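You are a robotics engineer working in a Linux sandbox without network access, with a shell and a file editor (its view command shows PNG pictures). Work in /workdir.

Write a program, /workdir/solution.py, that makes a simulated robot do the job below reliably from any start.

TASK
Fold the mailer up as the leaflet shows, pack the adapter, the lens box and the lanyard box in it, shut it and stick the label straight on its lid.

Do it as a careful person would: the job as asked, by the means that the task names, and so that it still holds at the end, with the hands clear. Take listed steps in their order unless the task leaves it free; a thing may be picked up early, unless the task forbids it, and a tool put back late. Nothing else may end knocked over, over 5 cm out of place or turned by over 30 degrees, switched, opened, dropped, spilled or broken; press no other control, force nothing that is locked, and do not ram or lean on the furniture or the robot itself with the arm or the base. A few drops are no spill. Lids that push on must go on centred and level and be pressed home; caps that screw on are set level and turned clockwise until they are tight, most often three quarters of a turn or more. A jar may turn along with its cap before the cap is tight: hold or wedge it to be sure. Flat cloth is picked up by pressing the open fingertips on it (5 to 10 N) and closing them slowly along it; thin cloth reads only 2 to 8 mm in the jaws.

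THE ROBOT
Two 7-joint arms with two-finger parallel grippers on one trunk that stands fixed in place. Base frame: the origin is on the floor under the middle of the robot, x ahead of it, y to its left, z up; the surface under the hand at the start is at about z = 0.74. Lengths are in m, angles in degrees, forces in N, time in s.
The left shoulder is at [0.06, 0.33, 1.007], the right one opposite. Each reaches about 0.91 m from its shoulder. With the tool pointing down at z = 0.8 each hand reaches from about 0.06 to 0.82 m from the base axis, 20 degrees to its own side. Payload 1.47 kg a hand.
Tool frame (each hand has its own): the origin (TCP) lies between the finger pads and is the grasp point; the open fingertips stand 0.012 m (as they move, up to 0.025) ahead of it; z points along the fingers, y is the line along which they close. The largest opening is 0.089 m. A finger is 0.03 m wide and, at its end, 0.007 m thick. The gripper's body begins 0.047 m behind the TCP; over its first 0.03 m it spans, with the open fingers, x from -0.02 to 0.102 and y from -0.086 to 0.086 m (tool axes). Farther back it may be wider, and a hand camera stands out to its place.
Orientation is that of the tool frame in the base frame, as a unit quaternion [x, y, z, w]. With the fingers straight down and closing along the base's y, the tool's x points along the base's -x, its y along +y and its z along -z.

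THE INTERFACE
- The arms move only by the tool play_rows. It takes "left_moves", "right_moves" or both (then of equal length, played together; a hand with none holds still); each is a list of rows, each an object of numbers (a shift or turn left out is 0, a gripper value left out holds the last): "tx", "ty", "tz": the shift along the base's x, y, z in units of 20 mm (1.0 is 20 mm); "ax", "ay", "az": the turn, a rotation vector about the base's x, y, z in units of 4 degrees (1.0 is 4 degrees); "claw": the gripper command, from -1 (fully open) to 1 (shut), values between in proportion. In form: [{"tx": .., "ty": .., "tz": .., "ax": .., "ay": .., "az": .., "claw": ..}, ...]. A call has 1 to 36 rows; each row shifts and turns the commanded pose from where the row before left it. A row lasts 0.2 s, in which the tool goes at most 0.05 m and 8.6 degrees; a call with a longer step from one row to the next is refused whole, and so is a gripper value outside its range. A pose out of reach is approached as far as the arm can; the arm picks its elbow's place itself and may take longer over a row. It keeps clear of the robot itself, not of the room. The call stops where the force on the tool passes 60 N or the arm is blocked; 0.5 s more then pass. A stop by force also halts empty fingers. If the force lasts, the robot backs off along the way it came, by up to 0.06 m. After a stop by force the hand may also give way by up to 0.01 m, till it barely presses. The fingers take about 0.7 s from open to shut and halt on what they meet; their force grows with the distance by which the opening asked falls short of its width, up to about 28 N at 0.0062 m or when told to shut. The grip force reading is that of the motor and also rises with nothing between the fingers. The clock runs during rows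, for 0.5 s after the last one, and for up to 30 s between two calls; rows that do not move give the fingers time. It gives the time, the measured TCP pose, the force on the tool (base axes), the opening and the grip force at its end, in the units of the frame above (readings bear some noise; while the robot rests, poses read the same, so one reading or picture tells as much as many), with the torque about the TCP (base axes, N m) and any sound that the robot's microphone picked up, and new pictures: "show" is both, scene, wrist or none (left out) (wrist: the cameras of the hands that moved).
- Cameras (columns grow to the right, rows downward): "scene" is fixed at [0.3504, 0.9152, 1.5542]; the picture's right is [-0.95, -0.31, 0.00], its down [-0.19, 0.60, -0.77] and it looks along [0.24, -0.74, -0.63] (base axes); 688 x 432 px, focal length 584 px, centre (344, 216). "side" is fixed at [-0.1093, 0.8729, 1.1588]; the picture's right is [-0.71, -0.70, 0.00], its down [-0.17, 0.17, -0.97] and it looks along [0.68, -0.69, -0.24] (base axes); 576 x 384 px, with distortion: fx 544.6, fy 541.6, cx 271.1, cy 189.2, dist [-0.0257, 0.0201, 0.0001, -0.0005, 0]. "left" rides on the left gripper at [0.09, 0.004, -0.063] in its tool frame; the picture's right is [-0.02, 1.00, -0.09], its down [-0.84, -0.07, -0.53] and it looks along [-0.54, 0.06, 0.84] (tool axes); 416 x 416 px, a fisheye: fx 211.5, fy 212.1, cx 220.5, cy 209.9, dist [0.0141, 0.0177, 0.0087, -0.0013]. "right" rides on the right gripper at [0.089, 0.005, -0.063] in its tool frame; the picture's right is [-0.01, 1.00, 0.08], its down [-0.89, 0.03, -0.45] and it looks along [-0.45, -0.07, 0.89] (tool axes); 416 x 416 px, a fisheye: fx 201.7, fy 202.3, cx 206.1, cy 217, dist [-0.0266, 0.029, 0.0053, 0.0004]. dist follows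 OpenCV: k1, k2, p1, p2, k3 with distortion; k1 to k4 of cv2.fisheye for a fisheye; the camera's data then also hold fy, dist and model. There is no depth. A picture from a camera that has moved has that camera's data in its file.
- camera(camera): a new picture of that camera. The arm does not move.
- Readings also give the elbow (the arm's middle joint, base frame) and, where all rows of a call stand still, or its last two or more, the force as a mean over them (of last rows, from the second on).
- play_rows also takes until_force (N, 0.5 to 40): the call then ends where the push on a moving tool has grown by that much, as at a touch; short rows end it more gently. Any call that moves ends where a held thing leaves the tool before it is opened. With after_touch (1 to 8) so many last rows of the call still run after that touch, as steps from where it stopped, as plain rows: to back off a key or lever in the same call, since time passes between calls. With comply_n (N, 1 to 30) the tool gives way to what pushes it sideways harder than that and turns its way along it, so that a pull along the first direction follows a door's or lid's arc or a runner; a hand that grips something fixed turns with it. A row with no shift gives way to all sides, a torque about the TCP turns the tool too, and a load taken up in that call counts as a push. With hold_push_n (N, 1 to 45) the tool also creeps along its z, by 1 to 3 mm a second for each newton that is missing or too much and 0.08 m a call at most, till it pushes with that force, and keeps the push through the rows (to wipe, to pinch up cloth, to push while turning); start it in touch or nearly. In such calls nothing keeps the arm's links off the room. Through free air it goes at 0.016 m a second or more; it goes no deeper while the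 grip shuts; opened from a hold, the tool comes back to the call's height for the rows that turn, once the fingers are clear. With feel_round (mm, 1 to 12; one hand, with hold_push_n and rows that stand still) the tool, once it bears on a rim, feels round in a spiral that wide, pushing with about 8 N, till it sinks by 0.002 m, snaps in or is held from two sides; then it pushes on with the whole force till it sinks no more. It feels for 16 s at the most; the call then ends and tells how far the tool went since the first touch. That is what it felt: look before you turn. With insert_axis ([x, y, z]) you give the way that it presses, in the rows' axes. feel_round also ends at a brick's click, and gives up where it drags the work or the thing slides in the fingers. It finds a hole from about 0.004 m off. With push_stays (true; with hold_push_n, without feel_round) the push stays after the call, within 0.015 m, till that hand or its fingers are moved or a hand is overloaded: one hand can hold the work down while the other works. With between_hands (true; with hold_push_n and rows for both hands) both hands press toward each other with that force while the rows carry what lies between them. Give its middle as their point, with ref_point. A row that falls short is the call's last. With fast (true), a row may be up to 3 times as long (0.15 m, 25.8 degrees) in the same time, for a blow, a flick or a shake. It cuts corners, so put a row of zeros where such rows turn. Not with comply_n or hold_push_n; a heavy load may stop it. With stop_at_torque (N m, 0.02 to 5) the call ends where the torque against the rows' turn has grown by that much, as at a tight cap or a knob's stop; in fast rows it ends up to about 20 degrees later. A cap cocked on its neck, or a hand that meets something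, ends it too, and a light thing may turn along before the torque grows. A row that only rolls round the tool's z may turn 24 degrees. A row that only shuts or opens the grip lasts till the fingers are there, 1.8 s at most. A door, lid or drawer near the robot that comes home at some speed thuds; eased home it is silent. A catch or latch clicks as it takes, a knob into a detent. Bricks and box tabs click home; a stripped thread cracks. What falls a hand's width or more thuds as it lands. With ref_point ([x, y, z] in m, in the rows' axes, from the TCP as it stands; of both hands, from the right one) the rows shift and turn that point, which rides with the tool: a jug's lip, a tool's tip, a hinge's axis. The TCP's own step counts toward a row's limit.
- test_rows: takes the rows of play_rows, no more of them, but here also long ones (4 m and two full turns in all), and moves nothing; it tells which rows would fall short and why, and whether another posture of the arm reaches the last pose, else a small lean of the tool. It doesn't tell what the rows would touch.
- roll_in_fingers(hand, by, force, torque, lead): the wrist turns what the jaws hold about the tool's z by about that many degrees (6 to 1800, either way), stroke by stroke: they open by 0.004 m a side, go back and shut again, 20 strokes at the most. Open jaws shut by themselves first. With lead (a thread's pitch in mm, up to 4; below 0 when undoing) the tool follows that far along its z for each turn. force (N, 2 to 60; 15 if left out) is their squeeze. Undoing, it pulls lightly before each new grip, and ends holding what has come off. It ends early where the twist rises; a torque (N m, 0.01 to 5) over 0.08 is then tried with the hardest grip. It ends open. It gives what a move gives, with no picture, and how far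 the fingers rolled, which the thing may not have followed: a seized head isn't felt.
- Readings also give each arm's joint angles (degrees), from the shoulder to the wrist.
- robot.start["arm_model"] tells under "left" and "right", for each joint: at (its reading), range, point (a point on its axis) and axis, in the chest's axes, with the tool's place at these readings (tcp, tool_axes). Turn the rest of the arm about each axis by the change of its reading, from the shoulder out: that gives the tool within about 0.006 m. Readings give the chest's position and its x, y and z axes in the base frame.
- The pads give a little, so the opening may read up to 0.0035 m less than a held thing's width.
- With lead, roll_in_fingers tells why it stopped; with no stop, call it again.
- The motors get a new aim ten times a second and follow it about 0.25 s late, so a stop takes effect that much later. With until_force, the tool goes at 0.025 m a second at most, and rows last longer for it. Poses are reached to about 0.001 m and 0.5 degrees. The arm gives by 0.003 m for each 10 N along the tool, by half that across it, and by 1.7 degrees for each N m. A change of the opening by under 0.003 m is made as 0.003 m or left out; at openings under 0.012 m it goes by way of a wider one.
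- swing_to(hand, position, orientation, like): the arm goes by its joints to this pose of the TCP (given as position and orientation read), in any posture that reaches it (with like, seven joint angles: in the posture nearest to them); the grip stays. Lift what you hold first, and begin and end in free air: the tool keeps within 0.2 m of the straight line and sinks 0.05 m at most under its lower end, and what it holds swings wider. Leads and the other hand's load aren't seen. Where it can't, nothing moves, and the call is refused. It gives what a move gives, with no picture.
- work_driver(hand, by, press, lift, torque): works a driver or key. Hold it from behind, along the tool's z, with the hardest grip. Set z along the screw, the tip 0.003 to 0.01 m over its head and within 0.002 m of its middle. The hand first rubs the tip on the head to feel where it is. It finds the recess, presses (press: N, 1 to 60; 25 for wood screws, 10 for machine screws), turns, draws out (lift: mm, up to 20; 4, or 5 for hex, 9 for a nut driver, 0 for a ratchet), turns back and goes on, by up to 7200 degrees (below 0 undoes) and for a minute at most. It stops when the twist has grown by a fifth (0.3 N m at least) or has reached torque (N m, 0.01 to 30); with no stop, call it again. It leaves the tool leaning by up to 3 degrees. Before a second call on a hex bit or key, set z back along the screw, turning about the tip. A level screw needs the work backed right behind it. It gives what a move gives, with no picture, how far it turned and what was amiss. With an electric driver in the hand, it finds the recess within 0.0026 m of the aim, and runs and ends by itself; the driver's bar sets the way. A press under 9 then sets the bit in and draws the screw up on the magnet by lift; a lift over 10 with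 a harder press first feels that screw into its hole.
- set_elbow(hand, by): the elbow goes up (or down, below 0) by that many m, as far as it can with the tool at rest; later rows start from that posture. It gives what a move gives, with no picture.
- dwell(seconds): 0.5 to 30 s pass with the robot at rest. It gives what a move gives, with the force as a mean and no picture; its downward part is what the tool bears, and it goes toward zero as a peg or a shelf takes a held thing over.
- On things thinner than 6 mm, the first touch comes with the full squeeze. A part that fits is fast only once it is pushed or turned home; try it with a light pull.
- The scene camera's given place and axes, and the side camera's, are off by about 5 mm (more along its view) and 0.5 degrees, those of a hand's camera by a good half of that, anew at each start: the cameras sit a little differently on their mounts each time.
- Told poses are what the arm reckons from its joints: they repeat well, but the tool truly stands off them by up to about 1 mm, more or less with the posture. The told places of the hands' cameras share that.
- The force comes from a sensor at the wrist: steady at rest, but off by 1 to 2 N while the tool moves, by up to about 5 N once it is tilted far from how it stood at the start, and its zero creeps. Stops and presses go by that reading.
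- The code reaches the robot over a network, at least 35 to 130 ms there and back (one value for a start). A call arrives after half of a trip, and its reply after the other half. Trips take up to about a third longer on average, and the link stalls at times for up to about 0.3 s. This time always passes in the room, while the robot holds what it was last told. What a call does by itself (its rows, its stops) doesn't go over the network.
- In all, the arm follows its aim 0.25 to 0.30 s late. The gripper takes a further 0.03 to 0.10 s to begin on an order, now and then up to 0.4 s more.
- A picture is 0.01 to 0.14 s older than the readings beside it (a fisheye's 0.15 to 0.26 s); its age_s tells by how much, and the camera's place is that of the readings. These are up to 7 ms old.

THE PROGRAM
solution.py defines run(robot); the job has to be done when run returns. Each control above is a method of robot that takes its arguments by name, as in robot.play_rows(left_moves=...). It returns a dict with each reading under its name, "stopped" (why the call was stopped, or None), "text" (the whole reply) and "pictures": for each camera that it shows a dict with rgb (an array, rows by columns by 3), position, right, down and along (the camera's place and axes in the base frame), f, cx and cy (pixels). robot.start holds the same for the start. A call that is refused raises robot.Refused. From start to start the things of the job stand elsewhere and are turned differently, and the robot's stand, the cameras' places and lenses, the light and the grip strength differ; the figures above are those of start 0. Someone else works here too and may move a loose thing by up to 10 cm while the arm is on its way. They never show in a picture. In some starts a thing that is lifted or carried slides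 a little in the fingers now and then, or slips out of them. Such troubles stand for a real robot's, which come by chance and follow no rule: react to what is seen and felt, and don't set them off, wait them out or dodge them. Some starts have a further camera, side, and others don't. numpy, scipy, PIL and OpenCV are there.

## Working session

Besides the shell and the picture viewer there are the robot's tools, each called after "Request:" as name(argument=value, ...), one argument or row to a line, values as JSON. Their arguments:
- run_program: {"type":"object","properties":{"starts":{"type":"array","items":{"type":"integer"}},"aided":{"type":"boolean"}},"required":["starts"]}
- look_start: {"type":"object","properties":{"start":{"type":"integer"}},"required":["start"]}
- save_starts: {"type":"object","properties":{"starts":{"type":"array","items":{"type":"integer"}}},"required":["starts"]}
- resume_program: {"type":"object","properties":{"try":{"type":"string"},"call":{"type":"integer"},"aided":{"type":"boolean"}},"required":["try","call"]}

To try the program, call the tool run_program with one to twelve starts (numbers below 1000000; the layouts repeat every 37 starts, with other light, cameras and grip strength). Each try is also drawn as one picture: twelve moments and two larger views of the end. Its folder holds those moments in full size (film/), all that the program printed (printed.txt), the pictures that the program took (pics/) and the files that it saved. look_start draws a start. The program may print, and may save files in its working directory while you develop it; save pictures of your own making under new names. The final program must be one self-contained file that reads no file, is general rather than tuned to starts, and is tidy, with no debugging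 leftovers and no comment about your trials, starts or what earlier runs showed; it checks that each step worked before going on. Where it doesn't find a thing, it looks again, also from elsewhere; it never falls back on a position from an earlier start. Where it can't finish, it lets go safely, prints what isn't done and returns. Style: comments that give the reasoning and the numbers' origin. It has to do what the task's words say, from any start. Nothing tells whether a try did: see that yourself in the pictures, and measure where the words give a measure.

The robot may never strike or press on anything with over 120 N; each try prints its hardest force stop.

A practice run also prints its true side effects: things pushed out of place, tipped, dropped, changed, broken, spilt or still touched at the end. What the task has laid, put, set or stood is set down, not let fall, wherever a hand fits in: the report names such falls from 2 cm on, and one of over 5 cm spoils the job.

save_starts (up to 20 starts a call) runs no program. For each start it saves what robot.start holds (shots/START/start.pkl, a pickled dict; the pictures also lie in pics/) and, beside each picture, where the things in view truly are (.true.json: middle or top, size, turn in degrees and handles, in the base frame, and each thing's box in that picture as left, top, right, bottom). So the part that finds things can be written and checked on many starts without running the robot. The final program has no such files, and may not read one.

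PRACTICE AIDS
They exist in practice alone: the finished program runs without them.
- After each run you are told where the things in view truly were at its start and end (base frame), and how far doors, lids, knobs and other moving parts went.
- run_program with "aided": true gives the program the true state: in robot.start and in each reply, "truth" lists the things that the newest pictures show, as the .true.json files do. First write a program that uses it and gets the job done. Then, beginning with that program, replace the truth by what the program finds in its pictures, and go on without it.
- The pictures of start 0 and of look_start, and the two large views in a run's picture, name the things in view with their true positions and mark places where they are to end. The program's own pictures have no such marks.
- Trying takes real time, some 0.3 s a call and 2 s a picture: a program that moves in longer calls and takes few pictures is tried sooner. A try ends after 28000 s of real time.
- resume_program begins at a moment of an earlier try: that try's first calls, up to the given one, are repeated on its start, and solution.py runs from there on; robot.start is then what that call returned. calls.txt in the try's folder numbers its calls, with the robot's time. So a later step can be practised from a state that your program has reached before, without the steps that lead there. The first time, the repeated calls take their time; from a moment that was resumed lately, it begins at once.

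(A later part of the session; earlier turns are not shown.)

```bash
cd /workdir; wc src/*; cat src/g_pack.py
```

```text
   90   293  2473 src/a_head.py
  256  1677 13794 src/b_arm.py
   77   519  3646 src/c_model.py
  324  1942 16330 src/d_vision.py
  136   982  7891 src/e_plan.py
  649  4183 36601 src/f_job.py
  350  2188 18882 src/g_pack.py
 1882 11784 99617 total


# ---------------------------------------------------------------- packing

PACK_LEAN = -12  # leaning toward its camera keeps the hand off the upright lid
PACK_V = 3.0  # the tuck needs the room along the front wall
SLACK = 6.0  # by which the jaws open to let go between neighbours
WALL_ROOM = 57.0  # farther out, the outer finger's link would meet the side wall

# The jaws across a frame's u, leaned so far, with their tips so high over it and so wide.
Grip = namedtuple("Grip", "frame lean height width")


class Packing(Bench):
    """The left hand lays the three things side by side across the mailer."""

    def on_tray(self, points):
        return np.all(np.abs(frame_of(self.tray).local(points)[..., :2]) < size_of(self.tray)[:2] / 2)

    def find_item(self, name, views):
        """It lies on its broad face or, if it has fallen and looks too narrow, on its side."""
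        width, length, height = ITEMS[name]
        for size in ((width, length, height), (height, length, width)):
            values, views = self.find(name, self.lookouts([-1], views), name, block_shape,
                                      sized(self.table + TRAY_FLOOR, size), ITEM_SPREADS, 15)
            values["z"] = self.table + TRAY_FLOOR * self.on_tray(frame_of(values).origin)
            values = fit_edges(views, name, block_shape, values, ITEM_SPREADS, values).values
            if values["width"] > 0.8 * width:
                break
        return values

    def over_item(self, frame, lean, height, back=0.0, opening=0.0, **details):
        """The jaws across a frame's u, with their tips so high, and drawn back so far."""
        tool = aim(-90, 0, lean)
        return self.at(-1, height * UP - back * tool[:, 2], tool, opening, frame, **details)

    def choose_grip(self, item):
        """The frame, lean and width of the grip that the box needs or, where
        that is out of reach, of one that leans far toward the shoulder."""
        arm = self.hands.arms["left"]
        for lean, quarter in ((PACK_LEAN, 0), (25, 0), (25, 90), (45, 0), (45, 90), (60, 0), (60, 90)):
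            options = []
            for half in (0, 180):
                frame = Frame(frame_of(item).origin, item["yaw"] + quarter + half)
                postures = [arm.posture(*self.over_item(frame, lean, height)[:2]) for height in (10, 105)]
                if all(miss < 1 and abs(joints[6]) < 172 for joints, miss in postures):
                    options.append((abs(postures[0][0][6]), half, frame))
            if options:
                return min(options)[2], lean, item["length" if quarter else "width"]
        raise Trouble("it lies out of reach")

    def approach(self, name):
        """Comes down over a thing, looking again from just above it. Returns the grip for it."""
        self.park(-1)
        item = self.find_item(name, [self.look(-1)])
        for _ in range(4):
            frame, lean, width = self.choose_grip(item)
            self.travel(-1, self.over_item(frame, lean, 15, 70, width + 11), 125)
            seen, item = item, self.find_item(name, [self.look(-1)])
            turned = wrap(item["yaw"] - seen["yaw"], 180)
            if np.linalg.norm(frame_of(item).origin - frame.origin) < 12 and abs(turned) < 12:
                frame = Frame(frame_of(item).origin, frame.yaw + turned)
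                least = 6 if self.on_tray(frame.point(SQUARE * (width + 38, 42, 0))) else 10  # to clear its rim
                return Grip(frame, lean, max(item["height"] - 17, least), width)
        raise Trouble(f"the {name} keeps moving")

    def pick(self, name, grip, spare=11):
        jaws, wide = partial(self.over_item, *grip[:3]), grip.width + spare
        self.go(-1, [jaws(45, wide)])
        check(not self.go(-1, [jaws(0, wide)], until_force=6), f"the fingers met something beside the {name}")
        self.go(-1, [jaws(0, grip.width)._replace(opening=grip.width - 9), PAUSE]); self.note('gripped ' + name, -1)
        self.grip = grip._replace(width=self.hands.opening("left"))
        check(self.holding(), f"the {name} is not in the jaws")
        self.carried[-1] = jaws(0, grip.width)
        self.go(-1, [self.shifted(-1, 45 * UP, rows=3)], carrying=True)

    def holding(self):
        """Empty jaws close to the opening asked."""
        return self.hands.opening("left") > self.hands.command["left"].opening + 2

    def set_down(self, frame):
        """Lowers the thing to touch. If that comes early, it sits askew in the
        jaws or something is in the way, and it is put back to be taken anew."""
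        _, lean, height, width = self.grip
        jaws = partial(self.over_item, frame, lean)
        self.go(-1, [jaws(z, 0, width)._replace(opening=None) for z in (height + 14, height - 2)],
                until_force=4, carrying=True); self.note('set', -1)
        if frame.local(self.hands.fingertips("left"))[2] > height + 16:
            self.put_back(-1)
            raise Trouble("it met something on the way down")
        del self.carried[-1]
        self.go(-1, [Way(self.hands.position("left")), Way(opening=width + SLACK), PAUSE])
        self.go(-1, [jaws(height + 25, 0, width + SLACK, rows=3), jaws(height + 25, 65, width + SLACK)])

    def fetch_nearer(self):
        """Sets a far thing down on the clearest table in easy reach."""
        frame, lean, height, width = self.grip
        spot = Frame(self.plan.free_spot(self.frame), self.facing(-1, frame.origin)[0].yaw + 180)
        self.travel(-1, self.over_item(spot, lean, height + 50, 0, width)._replace(opening=None), 0, carrying=True)
        self.set_down(spot)

    def slot(self, u, v=PACK_V):
        return Frame(self.frame.point((u, v, CARD)), self.mailer["yaw"])

    def over_box(self, u, height=102, v=-10, opening=None):
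        """The left hand above the mailer's walls and in front of its lid."""
        way = self.over_item(self.slot(u, v), PACK_LEAN, height, 0, 40 if opening is None else opening)
        return way._replace(opening=opening)

    def watch_box(self):
        self.travel(1, self.at(1, (190, 0, 135), aim(180, 45)))
        return self.locate(1, "front", "back", "lid")

    def in_box(self, name):
        """A thing's place (u, v) if it lies in the mailer, else None. In that
        shade only its top shows its colour, and a wall may hide half of it."""
        view, (width, length, height) = self.watch_box(), ITEMS[name]
        spots = np.array(list(product(range(-80, 81), range(-44, 45), [CARD + height])))
        seen = spots[sample(view.mask(name), view.project(self.frame.point(spots))) > 0.5]
        print("in box", len(seen) / width / length, seen.mean(axis=0) if len(seen) else 0)
        return tuple(seen.mean(axis=0)[:2]) if len(seen) > width * length / 4 else None

    def take(self, name):
        """Picks a thing up wherever it lies; after a slip, that may be in the mailer."""
        self.carried.clear()
        fallen = self.grip and self.in_box(name)
        if fallen:
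            self.travel(-1, self.over_box(-210, v=-40), 120)
            self.go(-1, [self.over_box(-130, v=-20), self.over_box(fallen[0])])
            self.pick(name, Grip(self.slot(*fallen), PACK_LEAN, self.grip.height, ITEMS[name][0]), 16)
            self.go(-1, [self.over_box(fallen[0])], carrying=True)
            return
        self.pick(name, self.approach(name))
        if self.grip.lean != PACK_LEAN:
            self.fetch_nearer()
            self.pick(name, self.approach(name))

    def pack(self, name):
        """The first two go to the right and the left end, the last between them."""
        if not (self.carried and self.holding() and self.grip.lean == PACK_LEAN):
            if self.carried and self.holding():
                self.put_back(-1)
            self.take(name)
        width = self.grip.width
        u = (WALL_ROOM - width / 2, width / 2 - WALL_ROOM, self.gap_middle())[len(self.packed)]
        self.travel(-1, self.over_box(-210, v=-40), 120, carrying=True)
        self.watch_box()
        check(self.holding(), f"the {name} has slipped out")
        self.go(-1, [self.over_box(-130, v=-20), self.over_box(u), self.over_box(u, 85, -5)], stride=30, carrying=True); self.note('over', -1)
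        self.set_down(self.slot(u))
        self.leave_box(u)
        check(self.in_box(name), f"the {name} is not in the mailer")
        self.packed[name], self.grip = width, None

    def leave_box(self, u):
        self.go(-1, [self.over_box(u), self.over_box(-130, v=-20), self.over_box(-210, v=-40)])

    def gap_middle(self):
        right, left = [*self.packed.values(), 0, 0][:2]
        return (left - right) / 2

    def make_room(self):
        """Opening the jaws between the first two pushes them nearer to the walls
        than a hand could set them, so that the last fits with a finger on each
        side. They go no farther, since the lid's wings come down along the walls.
        The right hand keeps the mailer from sliding along with the heavier one."""
        u, wide = self.gap_middle(), 49
        self.watch_box()
        on_wall = partial(self.at, 1, tool=aim(180, 55), corner=DOWN)
        hold = [on_wall((100, 0, BOX_TOP + 25)), on_wall((90, 0, BOX_TOP + 3), rows=2),
                on_wall((90, 0, BOX_TOP - 1), push=10 * DOWN, rows=4)]
        self.go(-1, [self.over_box(-130, v=-20), self.over_box(u, opening=0), self.over_box(u, 48, PACK_V, 0)], hold)
        check(not self.go(-1, [self.over_box(u, 14, PACK_V, 0)], until_force=5), "there is no gap in the mailer")
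        self.go(-1, [self.over_box(u, 14, PACK_V, opening) for opening in arc(14, wide, 6)]
                + [PAUSE, self.over_box(u, 14, PACK_V, wide - 6), self.over_box(u, 40, PACK_V, wide - 6)]); self.note('spread', -1)
        self.go(1, hold[1::-1] + [self.at(1, (190, 0, 135), aim(180, 45))])
        self.leave_box(u)


# ---------------------------------------------------------------- the label

# The label's front 20 mm stand out over the feeder's edge, and it bends there.
# Held by that tab at a steep pitch, the rest of it can lie flat on the lid.
TAB_CORNER = vec(35, -10, 0)  # in the label's frame: on that line, near the right end
TAB = 20.0
LAYING_PITCH = 40  # steeper, the wrist would be straight; flatter, the hand would meet the lid
HANGING = LAYING_PITCH + 5  # the label droops a little


class Labelling(Bench):
    """The right hand brings the label and the left one presses it on."""

    def find_label(self):
        """From in front of the feeder, the white label has the dark all round it."""
        for _ in range(3):
            label = frame_of(self.feeder)
            self.travel(1, self.at(1, (65, -50, 135), aim(180, 10, -10), OPEN, label))
            self.feeder, _ = self.find("label", self.lookouts([1], [self.look(1)]), "dark", feeder_shape,
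                                       self.feeder, FEEDER_SPREADS, 50)
            if np.linalg.norm(frame_of(self.feeder).origin - label.origin) < 15:
                break
        return Frame(frame_of(self.feeder).point(LABEL_HEIGHT * UP), self.feeder["yaw"])

    def at_tab(self, frame, root, pitch, turned=np.eye(3), back=0.0, opening=0.0, **details):
        """The lower pad under the raised tab, 4 mm short of its root."""
        tool = turned @ aim(180, 0, pitch - 90)
        return self.at(1, root - (4 + back) * tool[:, 2], tool, opening, frame, pad=FORWARD, **details)

    def peel_label(self):
        """The lower finger raises the tab half way from below before the jaws
        shut, since a push on its edge would buckle it. Pulled by its middle,
        the label clings harder than the feeder weighs; by a corner it peels off."""
        def unease(pitch):
            """The wrist should not be straight, nor a joint near its stop."""
            joints, miss = self.hands.arms["right"].posture(*self.at_tab(label, TAB_CORNER, pitch)[:2])
            return 10 * miss + lack(abs(joints[5]), 30) + lack(180 - np.abs(joints), 25).sum() - pitch / 100

        def jaws(v=0.0, z=0.0, roll=0.0, **details):
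            return self.at_tab(label, TAB_CORNER + (0, v, z), pitch, turn((0, -1, 0), roll), **details)

        label = self.find_label()
        pitch = min(range(25, 66, 10), key=unease)
        print("pitch", pitch)
        v, z = -TAB * sin(pitch / 2) * vec(sin(pitch), cos(pitch))
        below = z - (TAB * (sin(pitch) - sin(pitch / 2)) + 4) / cos(pitch)  # the pad passes 4 mm from the edge
        wide = (4 - below) / cos(pitch)  # the upper finger stays above the label
        self.travel(1, jaws(v, below, back=70, opening=wide), 150)
        self.go(1, [jaws(v, below, opening=wide, rows=6), PAUSE]); self.note('under', 1)
        idle = self.hands.force("right")
        self.go(1, [jaws(v, z, opening=wide, rows=4), jaws(-1, opening=wide / 2, rows=4), jaws(rows=5), PAUSE]); self.note('pinched', 1)
        for lift in (3, 6, 9, 12):
            self.go(1, [jaws(0, lift, lift / 3, rows=3), PAUSE])
            check(np.linalg.norm(self.hands.force("right") - idle) < 12, "the label does not peel off")
        self.carried[1] = jaws(FEEDER_MIDDLE[1], 3); self.note('lifted', 1)
        self.go(1, [jaws(15, 35), jaws(15, 75)], stride=12)

    def see_label(self, middle, tilt, spreads):
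        """By how much the label is turned and shifted from a place in the
        mailer's frame, or None if it doesn't hide the lid there."""
        view = self.look(-1)
        expected = {**self.mailer, **dict(zip(("u", "v", "height"), middle)), "turn": 0.0, "tilt": tilt}
        seen = fit([view], "card", labelled_shape, expected, {**spreads, "u": 6, "v": 6, "turn": 6}).values
        hidden = view.draw(mailer_shape(seen, view))[1] - view.draw(labelled_shape(seen, view))[1]
        print("label", seen["u"] - middle[0], seen["v"] - middle[1], seen["turn"], cv2.mean(1 - view.mask("card"), hidden & view.known)[0])
        if cv2.mean(1 - view.mask("card"), hidden & view.known)[0] < 0.7:
            return None
        return seen["turn"], vec(seen["u"], seen["v"], seen["height"]) - middle

    def watch_lid(self):
        self.travel(-1, self.at(-1, (75, 55, 135), aim(165, 25, 3)))

    def dab(self, u, v):
        """Waypoints on which the left fingertips press a point of the label."""
        def above(z, **details):
            return self.at(-1, (-LABEL_U - u, v, BOX_TOP + z), aim(180, 25, 8), corner=DOWN, **details)

        return [above(15), above(1, rows=3), above(-1, push=8 * DOWN, rows=2), stay(1), above(15, rows=2)]

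    def lay_label(self):
        """Holds the label over the lid and lines it up by what the other hand
        sees. Its far edge comes down first and the rest is lowered round that
        edge; the other hand presses it on before the jaws let go."""
        def root(slope, lift=0.0):
            length = LABEL_SIZE[1] / 2 - TAB_CORNER[1]
            return vec(LABEL_U, LABEL_SIZE[1] / 2 - length * cos(slope), BOX_TOP + length * sin(slope) + lift)

        def jaws(slope, lift=0.0, **details):
            turned = turn(tilt @ UP, -askew)
            corner = root(slope, lift) + turned @ (TAB_CORNER * (1, 0, 0) - off)
            return self.at_tab(self.frame, corner, LAYING_PITCH, turned, **details)

        if not self.carried:
            self.peel_label()
        tilt, askew, off = turn((-1, 0, 0), HANGING), 0.0, np.zeros(3)
        self.watch_lid()
        self.locate(-1)
        self.travel(1, jaws(HANGING, 30), 170)
        for _ in range(3):
            self.go(1, [jaws(HANGING, 12, rows=3)]); self.note('over', -1)
            seen = self.see_label(root(HANGING, 12) - tilt @ (TAB_CORNER * (0, 1, 0)), tilt, {})
            if seen is None:
                self.carried.clear()
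                raise Trouble("the label is not in the jaws")
            if abs(seen[0]) < 2 and np.linalg.norm(seen[1]) < 5:  # the pinch is surer than that
                break
            askew, off = askew + seen[0], off + seen[1]
        self.go(1, [jaws(slope) for slope in arc(HANGING + 14, 0, 8)] + [jaws(0, push=3 * DOWN), PAUSE]); self.note('laid', -1)
        *down, up = self.dab(-18, 12)
        self.go(-1, down); self.note('tacked', -1)
        self.carried.clear()
        self.go(1, [jaws(0, 1, opening=12, rows=2), jaws(0, 1, back=35, opening=12, rows=4), jaws(0, 40, back=80, opening=12)])
        self.go(-1, [up])

    def press_label(self):
        """The last dab is on the lid's front edge, which these presses may have eased."""
        self.park(1)
        self.travel(-1, self.dab(-10, 10)[0], 100)
        self.go(-1, [way for spot in ((0, 10), (26, 18), (24, -18), (-24, -18), (-LABEL_U, -38)) for way in self.dab(*spot)])
        self.watch_lid(); self.note('end', -1)
        seen = self.see_label(vec(LABEL_U, 0, BOX_TOP), np.eye(3), MAILER_SPREADS)
        check(seen, "the label is not on the lid")
        check(abs(seen[0]) < 5, "the label is askew")


# ---------------------------------------------------------------- the job

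TRIES = 3


class Job(Folding, Packing, Labelling):
    def steps(self):
        """In the leaflet's order."""
        first, second, last = ((f"pack the {name}", partial(self.pack, name)) for name in ITEMS)
        return [("find the things", self.survey),
                ("lay the blank ready", self.place_blank),
                ("raise the front wall", self.raise_front),
                ("crease the front wall", self.crease_front),
                ("fold the back wall", self.fold_back),
                ("fold the left side", partial(self.fold_side, -1)),
                ("fold the right side", partial(self.fold_side, 1)),
                first, second, ("make room in the mailer", self.make_room), last,
                ("fold the right wing", partial(self.fold_wing, 1)),
                ("fold the left wing", partial(self.fold_wing, -1)),
                ("crease the tuck", self.crease_tuck),
                ("shut the lid", self.shut_lid),
                ("lay the label on the lid", self.lay_label),
                ("press the label on straight", self.press_label)]

    def attempt(self, name, step, tries=TRIES):
        """Each step begins by looking, so it can be tried again from wherever it failed."""
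        for _ in range(tries):
            try:
                step()
                return True
            except (Trouble, self.robot.Refused) as trouble:
                print(f"Trying to {name}: {trouble}.")
                self.let_go()
        return False


def run(robot):
    job = Job(robot)
    steps = job.steps()
    while steps and job.attempt(*steps[0]):
        steps.pop(0)
    for side in list(job.carried):
        job.attempt("put back what is in hand", partial(job.put_back, side), 1)
    for side in HAND:
        job.attempt("take a hand clear", partial(job.park, side))
    print("Not done: " + "; ".join(name for name, _ in steps) if steps else "The mailer is packed, shut and labelled.")
```

```bash
cd /workdir; cat ls.sh st.sh mk.sh e.sh py.sh; ls runs/080_start15; cat runs/080_start15/printed.txt | tail -20
```

```text
#!/bin/bash
# usage: ls.sh RUN [extra pattern]: only troubles, each under its stage
cd /workdir; ./lg.sh $1 | awk -v P="TROUBLE|FAILED|STOP|DONE|Error|hang|stuck|reach|REFUSED|thud|UTC${2:+|$2}" '/^==/{print;h="";next} /^##/{h=$0;next} $0~P{if(h)print h; h=""; print substr($0,1,170)}' | uniq
#!/bin/bash
# usage: st.sh RUN START FROM TO [maxlines]: log of these stages
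cd /workdir; awk -v a=$3 -v b=$4 '/^## /{p=($2>=a&&$2<=b)} p' runs/$1_start$2/log.txt | grep -v "swing [lr]" | sed 's/\[ */[/g; s/  */ /g; s/; the commanded pose is now.*//; s/ \]/]/g; s/approached as far as the arm can//' | cut -c1-190 | head -${5:-30}
#!/bin/bash
# usage: mk.sh ['python statements appended']
cd /workdir; (cat src/*.py dev/armstart.py dev/dbg.py; echo; echo "$1") > solution.py && python -c "exec(open('/workdir/solution.py').read())"
#!/bin/bash
# usage: e.sh <<'E' ... edits
cd /workdir/dev; (echo "from ed import *"; cat) | python -
#!/bin/bash
# usage: py.sh <<'E' (off.py preloaded)
cd /workdir/dev; (echo "from off import *; import off"; cat) | python -
calls.txt
film
film.png
log.txt
pics
printed.txt
shots.pkl
solution.py
state1.pkl
state10.pkl
state11.pkl
state12.pkl
state13.pkl
state14.pkl
state15.pkl
state16.pkl
state17.pkl
state2.pkl
state3.pkl
state4.pkl
state5.pkl
state6.pkl
state7.pkl
state8.pkl
state9.pkl
```

```bash
cd /workdir; cat src/a_head.py; sed -n '/^class Hands/,$p' src/b_arm.py; cat dev/dbg.py
```

```text
import re
from collections import namedtuple
from functools import partial
from itertools import product

import cv2
import numpy as np
from scipy import ndimage, sparse
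from scipy.sparse.csgraph import dijkstra
from scipy.spatial.transform import Rotation

HANDS = ("left", "right")
HAND = {-1: "left", 1: "right"}  # the hand that serves each side of the mailer
UP = np.array([0.0, 0.0, 1.0])
DOWN = -UP


class Trouble(Exception):
    """A step did not work; the text says which."""


# ---------------------------------------------------------------- geometry

def vec(*values):
    return np.array(values, float)


def unit(v):
    v = np.asarray(v, float)
    return v / np.linalg.norm(v, axis=-1, keepdims=True)


def sin(degrees):
    return np.sin(np.radians(degrees))


def cos(degrees):
    return np.cos(np.radians(degrees))


def heading(x, y):
    return np.degrees(np.arctan2(y, x))


def wrap(degrees, period=360):
    return (degrees + period / 2) % period - period / 2


def turn(axis, degrees):
    """Rotation matrix about a unit axis."""
    return cv2.Rodrigues(np.asarray(axis, float) * np.radians(degrees))[0]


def turn_between(first, second):
    """Rotation vector, in degrees, that takes one orientation to the other."""
    return Rotation.from_matrix(second @ first.T).as_rotvec(degrees=True)


def from_rotvec(degrees):
    return cv2.Rodrigues(np.radians(np.asarray(degrees, float)))[0]


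def aim(camera, lean_u=0.0, lean_v=0.0):
    """Tool orientation: fingers down and the hand's camera toward the heading
    `camera`, then the wrist leaned over toward +u and +v by so many degrees."""
    upright = turn(UP, camera) @ np.diag([1.0, -1.0, -1.0])
    return from_rotvec([-lean_v, lean_u, 0]) @ upright


class Frame:
    """A level frame (u, v, z) with its origin on the table. With side = -1 it
    is mirrored in u, so that one description of a move serves both hands."""

    def __init__(self, origin, yaw, side=1):
        self.origin, self.yaw, self.side = np.array(origin, float), float(yaw), side
        self.axes = turn(UP, yaw) @ np.diag([side, 1.0, 1.0])

    def mirrored(self, side):
        return Frame(self.origin, self.yaw, side)

    def point(self, local):
        return self.origin + np.asarray(local, float) @ self.axes.T

    def local(self, point):
        return (np.asarray(point, float) - self.origin) @ self.axes

    def orient(self, tool):
        return self.axes @ tool @ np.diag([1.0, self.side, 1.0])


class Hands:
    """Moves the hands through waypoints. Rows are steps from the commanded
    pose, which differs from the measured one under load, so it is tracked."""

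    def __init__(self, robot):
        self.robot, self.reply = robot, robot.start
        self.arms = {hand: Arm(robot.start, hand) for hand in HANDS}
        self.command = {hand: Way(self.position(hand), self.tool(hand), self.opening(hand))
                        for hand in HANDS}
        self.clicks = 0

    def call(self, control, **arguments):
        self.reply = control(**arguments)
        self.clicks += "click" in self.reply["text"]

    def position(self, hand):
        return 1000 * np.array(self.reply[hand + "_position"])

    def tool(self, hand):
        return Rotation.from_quat(self.reply[hand + "_orientation"]).as_matrix()

    def opening(self, hand):
        return 1000 * self.reply[hand + "_gripper_width"]

    def force(self, hand):
        return np.array(self.reply[hand + "_ft_force"])

    def joints(self, hand):
        return np.array(self.reply[hand + "_joint angles"])

    def fingertips(self, hand):
        return self.position(hand) + self.tool(hand)[:, 2] * finger_length(self.opening(hand))

    def balls(self, looking):
        """Middles and radii of balls that cover what a hand's camera sees of the arms."""
        balls = []
        for hand in HANDS:
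            tip, (_, across, along) = self.fingertips(hand), self.tool(hand).T
            for (back, out, radius), sign in product(((8, 3, 21), (24, 6, 21), (42, 8, 23), (66, 14, 28)), (-1, 1)):
                balls.append((tip - back * along + sign * (self.opening(hand) / 2 + out) * across, radius))
            balls += [(tip - 112 * along + out * across, 50) for out in (-45, -15, 15, 45)]
            if hand != looking:
                wrist, elbow = tip - WRIST * along, 1000 * np.array(self.reply[hand + "_elbow"])
                balls += [(tip - 100 * along + out * self.tool(hand)[:, 0], 28) for out in (60, 95)]
                balls += [(place, 60) for place in np.linspace(tip - 150 * along, wrist, 4)]
                balls += [(place, 70) for place in np.linspace(wrist, elbow, 7)]
        return balls

    def way(self, hand, frame, tip, tool, opening=0.0, pad=None, corner=None, push=None, rows=1):
        """The waypoint that puts the middle between the fingertips at `tip`.
        With `pad`, a direction, it is the pad's end of the finger on that side,
        and with `corner` the fingertips' foremost corner in that direction."""
        offset = vec(0, 0, finger_length(opening))
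        if pad is not None:
            offset[1] = np.sign(pad @ tool[:, 1]) * opening / 2
        if corner is not None:
            offset[:2] = np.clip(10 * (corner @ tool[:, :2]), -1, 1) * (FINGER + (0, opening / 2))
        tool = frame.orient(tool)
        way = Way(frame.point(tip) - tool @ (offset * (1, frame.side, 1)), tool, opening, rows)
        return way if push is None else self.pushing(hand, way, frame.axes @ push)

    def pushing(self, hand, way, force):
        """The waypoint moved as far into the work as makes that force."""
        joints, _ = self.arms[hand].solve(way.position, way.tool, self.joints(hand))
        return way._replace(position=way.position + self.arms[hand].give(joints, force))

    def _steps(self, hand, ways, stride):
        """One waypoint a row; a row may turn 8.6 degrees at the most. Going down
        is slow, so that the force stop acts in time if something is in the way."""
        last, steps = self.command[hand], []
        for way in ways:
            way = Way(*(old if new is None else new for old, new in zip(last, way)))
            shift, rotvec = way.position - last.position, turn_between(last.tool, way.tool)
            rows = int(np.ceil(max(way.rows, np.linalg.norm(shift) / stride, -shift[2] / 16,
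                                   np.linalg.norm(rotvec) / 8.4) - 1e-6))
            for part in np.arange(1, rows + 1) / rows:
                steps.append(Way(last.position + part * shift, from_rotvec(part * rotvec) @ last.tool,
                                 last.opening + part * (way.opening - last.opening)))
            last = way
        return steps

    @staticmethod
    def _row(last, way):
        values = np.r_[(way.position - last.position) / 20, turn_between(last.tool, way.tool) / 4]
        row = dict(zip(("tx", "ty", "tz", "ax", "ay", "az"), values.tolist()))
        if abs(way.opening - last.opening) > 1e-6:
            row["claw"] = float(np.clip(1 - 2 * way.opening / OPEN, -1, 1))
        return row

    def move(self, paths, stride=40.0, carrying=False, **options):
        """Plays {hand: waypoints}. Returns why it was stopped, or None.

        The robot stops when something leaves its fingers. A flap that they
        only brush counts too, so the move goes on unless `carrying`. It also
        goes on after a row that is only just out of reach."""
        while any(paths.values()):
            steps = {hand: self._steps(hand, paths.get(hand, []), stride) for hand in HANDS}
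            count = min(36, max(map(len, steps.values())))  # a call takes 36 rows
            parts = {hand: [self.command[hand]] + steps[hand][:count] for hand in HANDS}
            parts = {hand: part + part[-1:] * (count + 1 - len(part)) for hand, part in parts.items()}
            rows = {hand + "_moves": [self._row(*pair) for pair in zip(parts[hand], parts[hand][1:])]
                    for hand in HANDS if steps[hand]}
            self.call(self.robot.play_rows, **rows, **options)
            stopped, short = self.reply["stopped"], SHORT.search(self.reply["text"])
            told = re.search(r"row (\d+)", stopped or (short[0] if short else ""))
            row = int(told[1]) if told else count
            for hand, part in parts.items():
                self.command[hand] = part[row]
                if stopped or f"{hand} hand out of reach" in self.reply["text"]:
                    self._after_stop(hand, stopped or "", part[row - bool(stopped)], part[row])
            if stopped and (carrying or "left the tool" not in stopped):
                return stopped
            if short and (float(short[1]) > 0.015 or float(short[2]) > 12):
                return short[0]
            paths = {hand: [parts[hand][row]] * bool(stopped) + steps[hand][row:] for hand in HANDS}
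        return None

    def _after_stop(self, hand, stopped, before, after):
        """Follows what the robot says it has done with the commanded pose."""
        if "row's line" in stopped:
            along = after.position - before.position
            part = (self.position(hand) - before.position) @ along / (along @ along + 1e-9)
            self.command[hand] = after._replace(position=before.position + part * along)
        else:
            self.command[hand] = Way(self.position(hand), self.tool(hand), before.opening)

    def swing(self, hand, way):
        """Goes by the joints, through free air, to a pose in a tidy posture."""
        like, _ = self.arms[hand].posture(way.position, way.tool)
        if np.abs(like - self.joints(hand)).max() < 20:
            return
        try:
            self.call(self.robot.swing_to, hand=hand, position=(way.position / 1000).tolist(),
                      orientation=Rotation.from_matrix(way.tool).as_quat().tolist(), like=like.tolist())
        except self.robot.Refused:
            return
        if self.reply["stopped"]:
            for each in HANDS:
                self._after_stop(each, self.reply["stopped"], self.command[each], None)
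        else:
            self.command[hand] = way._replace(opening=self.command[hand].opening)

    def travel(self, hand, way, height, carrying=False):
        """Goes up to a height, straight across and down to a pose.

        A swing may dip by 80 mm, so the way across is made of rows. They turn
        the tool as evenly turning joints would, which keeps the wrist off its
        stops; a swing on the spot then sets the elbow right."""
        arm, now = self.arms[hand], self.command[hand]
        if (np.linalg.norm(way.position - now.position) < 30
                and np.abs(arm.posture(way.position, way.tool)[0] - self.joints(hand)).max() < 25):
            return self.move({hand: [way]}, carrying=carrying)
        first, last = (place + UP * max(0, height - place[2]) for place in (now.position, way.position))
        joints, (goal, _) = self.joints(hand), arm.posture(last, way.tool)
        count = int(max(np.abs(goal - joints).max() / 24, np.linalg.norm(last - first) / 120)) + 1
        across = [Way(first + part * (last - first), arm.forward(joints + part * (goal - joints))[1])
                  for part in np.arange(1, count) / count]
        stopped = self.move({hand: [Way(first), *across, way._replace(position=last)]}, carrying=carrying)
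        if stopped and "out of reach" not in stopped:
            return stopped
        self.swing(hand, Way(last, way.tool))
        if np.allclose(self.command[hand].position, way.position):
            return None
        return self.move({hand: [way._replace(position=last), way]}, carrying=carrying)



# ---- dev only
import contextlib, builtins, time, pickle, traceback
np.set_printoptions(precision=1,suppress=True,linewidth=250,legacy='1.25')
def print(*a):
    def f(x):
        if isinstance(x,float): return round(x,2)
        if isinstance(x,(list,tuple)): return [f(y) for y in x]
        return x
    with open('log.txt','a') as o: builtins.print(*map(f,a),file=o)
def myname(n): return n[7:].replace('wall top','top').replace(' wall','').replace(' flap','').replace('lid wing','wing')
def short(n): return {'front':'F','back':'B','lid':'lid','tuck':'tuck'}.get(n) or ''.join(w[0] for w in n.split()).upper()
class Spy:
    def __init__(s,robot):
        s.r=robot; s.start=dict(robot.start); s.start.setdefault('arm_model',ARM_START['arm_model']); s.Refused=robot.Refused
        s.n=0; s.T={}; s.take(robot.start); s.last=s.start; s.J=[]
        if 'left_position' not in s.start: s.start.update(s.dwell(seconds=0.5))
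    def take(s,r):
        if r.get('truth'): s.fresh=set()
        for t in r.get('truth') or []: s.T[t['name']]=t; s.fresh.add(t['name'])
    def __getattr__(s,name):
        def f(**kw):
            try: r=getattr(s.r,name)(**kw)
            except s.Refused as e: print(f'  [{s.n}] REFUSED',name,str(e)[:120]); raise
            s.n+=1; s.take(r)
            if name=='swing_to': print(f'  [{s.n}] swing',kw['hand'],np.int32(s.last[kw['hand']+'_joint angles']),np.int32(r[kw['hand']+'_joint angles']))
            if 'clock' in r: s.last=r; s.J.append(np.r_[r['left_joint angles'],r['right_joint angles']])
            if name=='camera': s.pic=r['pictures']
            if r.get('stopped') and 'as much as was asked' not in r['stopped']: print(f'  [{s.n}] STOP',r['stopped'][:130])
            ex=[l for l in r['text'].split('\n') if not l.startswith(('left_','right_','left joints','right joints','chest','clock','stop','taken'))]
            if ex: print(f'  [{s.n}] {name}:',str(ex)[:300])
            return r
        return f
    def angles(s): return {myname(n):t['now'] for n,t in s.T.items() if 'now' in t and n.startswith('mailer') and n in s.fresh}
    def frame(s):
        m=s.T['mailer']; o=1000*np.array(m['centre'])
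        if not 'z0' in s.__dict__: s.z0=np.mean([1000*m['foot_top_z'][0],o[2]-1.4,1000*m['foot_top_z'][1]-2.8])
        o[2]=s.z0; return Frame(o,m['yaw'])
class Dev(Job):
    shots=[]
    def aided(s): return 'mailer' in s.robot.T
    def things(s):
        S=s.robot; F=S.frame(); out=[]
        for n in (*ITEMS,'label'):
            if n in S.fresh and (7<=s.stage<=10 if n!='label' else s.stage>=15):
                t=S.T[n]; p=F.local(1000*np.array(t['centre']))
                if abs(p[0])<100 or n=='label': out.append(f"{n[:3]}{np.int32(np.round(p))}y{wrap(t['yaw']-F.yaw,180):.0f}t{t['tilt']}")
        return ' '.join(out)
    def state(s):
        S=s.robot; F=S.frame(); d=F.local(s.frame.origin)
        return (f"d{np.r_[d[:2],wrap(s.frame.yaw-F.yaw)]} t{S.T['mailer']['tilt']} "
            +' '.join(f"{short(n)}={a:.0f}"+(f"({s.mailer[n]:.0f})" if n in s.free else '') for n,a in sorted(S.angles().items()) if abs(a-s.mailer.get(n,0))>(7 if n[-3:] in('top','ner') else 4) and not(n[-3:]=='ear' and -25<a<0 and s.stage>3) or n in s.free)+''.join(f' {short(n)}({s.mailer[n]:.0f})' for n in s.free if n not in S.angles())+' '+s.things())
    def note(s,label,side):
        S=s.robot; out=[]; s.free=()
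        if s.aided() and NOTES: S.camera(camera=HAND[side])
        F=S.frame() if s.aided() else s.frame
        for h in HANDS:
            f=s.hands.force(h)
            if h==HAND[side] or np.linalg.norm(f)>4: out+=[h[0].upper(),np.int32(np.round(F.local(s.hands.fingertips(h)))),f'w{s.hands.opening(h):.1f}',np.int32(np.round(f@F.axes))]
        print(' ',S.n,label,*out,s.state() if s.aided() and NOTES else '')
    def look(s,side):
        v=super().look(side); S=s.robot; h=HAND[side]
        s.shots.append(dict(n=S.n,stage=s.stage,hand=h,picture=S.pic[h],reply={k:x for k,x in s.hands.reply.items() if k not in('pictures','truth')},mount=s.mounts[h],prior=dict(s.mailer),T=dict(S.T),free=s.free))
        return v
    def locate(s,side,*creases,**k):
        s.free=creases; b=s.frame; v=super().locate(side,*creases,**k)
        g=v.edges('card',mailer_shape(s.mailer,v),2)[3]
        print(' ',s.robot.n,'loc',HAND[side][0],f'm{np.mean(np.abs(g)<1.5):.2f}/{len(g)} mv',np.int32(np.round(np.r_[b.local(s.frame.origin)[:2],s.frame.yaw-b.yaw])),s.state() if s.aided() else ' '.join(f'{short(n)}({s.mailer[n]:.0f})' for n in creases))
        return v
    def touch_blank(s,side):
        z=super().touch_blank(side); print('  touch',z,'seen',s.table,'true',s.robot.frame().origin[2] if s.aided() else 0); return z
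NOTES=True; FIRST=0; LAST=99; LOAD=None; EXTRA=None; PATCH=None
def hang(J):
    J.park(-1)
    t=lambda s,u,z,**k:J.at(s,(u,32,z),aim(180,50),corner=INWARD,**k)
    for s in(-1,1): J.travel(s,t(s,140,110))
    J.locate(-1)
    P=lambda s:[t(s,115,45),t(s,96,40,rows=3),t(s,94,40,push=9*INWARD,rows=3),t(s,94,100,push=9*INWARD,rows=8),t(s,94,100,push=9*INWARD)._replace(tool=turn(J.frame.axes[:,0],40)@t(s,94,100).tool),stay(3)]
    J.go(1,P(1),P(-1)); J.note('hang',-1); J.note('hang',1)
def run(robot):
    S=Spy(robot); J=Dev(S); J.free=(); t0=time.time()
    if LOAD:
        d=pickle.load(open(LOAD,'rb')); S.T=d.pop('T'); S.z0=d.pop('z0'); S.n=d.pop('n'); S.fresh=set(); c=d.pop('command'); J.hands.command=J.hands.command if PATCH else {h:Way(*w) for h,w in c.items()}
        if 'plan' in d: P=Floorplan.__new__(Floorplan); P.__dict__.update(d['plan']); d['plan']=P
        if d.get('place'): d['place']=frame_of(d['place'])
        J.__dict__.update(d)
        if PATCH: PATCH(J)
    try:
        for J.stage,(name,step) in list(enumerate(J.steps()))[FIRST:LAST+1]:
            print(f'## {J.stage} {name} call {S.n} t={S.last["clock"]:.0f}'); S.J=[]
            for attempt in range(3):
                try: step(); break
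                except (Trouble,robot.Refused) as e:
                    print('TROUBLE',repr(e)[:200]); J.note('fail',-1); J.note('fail',1); J.let_go()
                    if attempt==2: raise
            if S.J:
                A=np.abs(np.array(S.J)); lim=[f"{'LR'[k]}J{j+1}={A[:,7*k+j].max():.0f}" for k in (0,1) for j,m in ((3,160),(6,168)) if A[:,7*k+j].max()>m]+[f"{'LR'[k]}J4min={A[:,7*k+3].min():.0f}" for k in (0,1) if A[:,7*k+3].min()<50]
                if lim: print('  limits',*lim)
            if J.stage in(1,6): print('  pose',J.frame.origin,J.frame.yaw)
            d={k:v for k,v in J.__dict__.items() if k not in('robot','hands')}
            if d.get('plan'): d['plan']=d['plan'].__dict__
            if d.get('place'): d['place']=values_of(d['place'])
            with contextlib.suppress(Exception): pickle.dump(dict(d,T=S.T,z0=S.__dict__.get('z0',740),n=S.n,command={h:tuple(w) for h,w in J.hands.command.items()}),open(f'state{J.stage+1}.pkl','wb'))
        if EXTRA: EXTRA(J)
        print('DONE',S.last['clock'],time.time()-t0)
    except Exception as e:
        print('FAILED',repr(e)[:200] if isinstance(e,Trouble) else traceback.format_exc()[-900:])
        for h in HANDS: S.camera(camera=h)
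        if J.aided() and 'x' in J.mailer: J.note('fail',-1)
    finally: pickle.dump(J.shots,open('shots.pkl','wb'))
```

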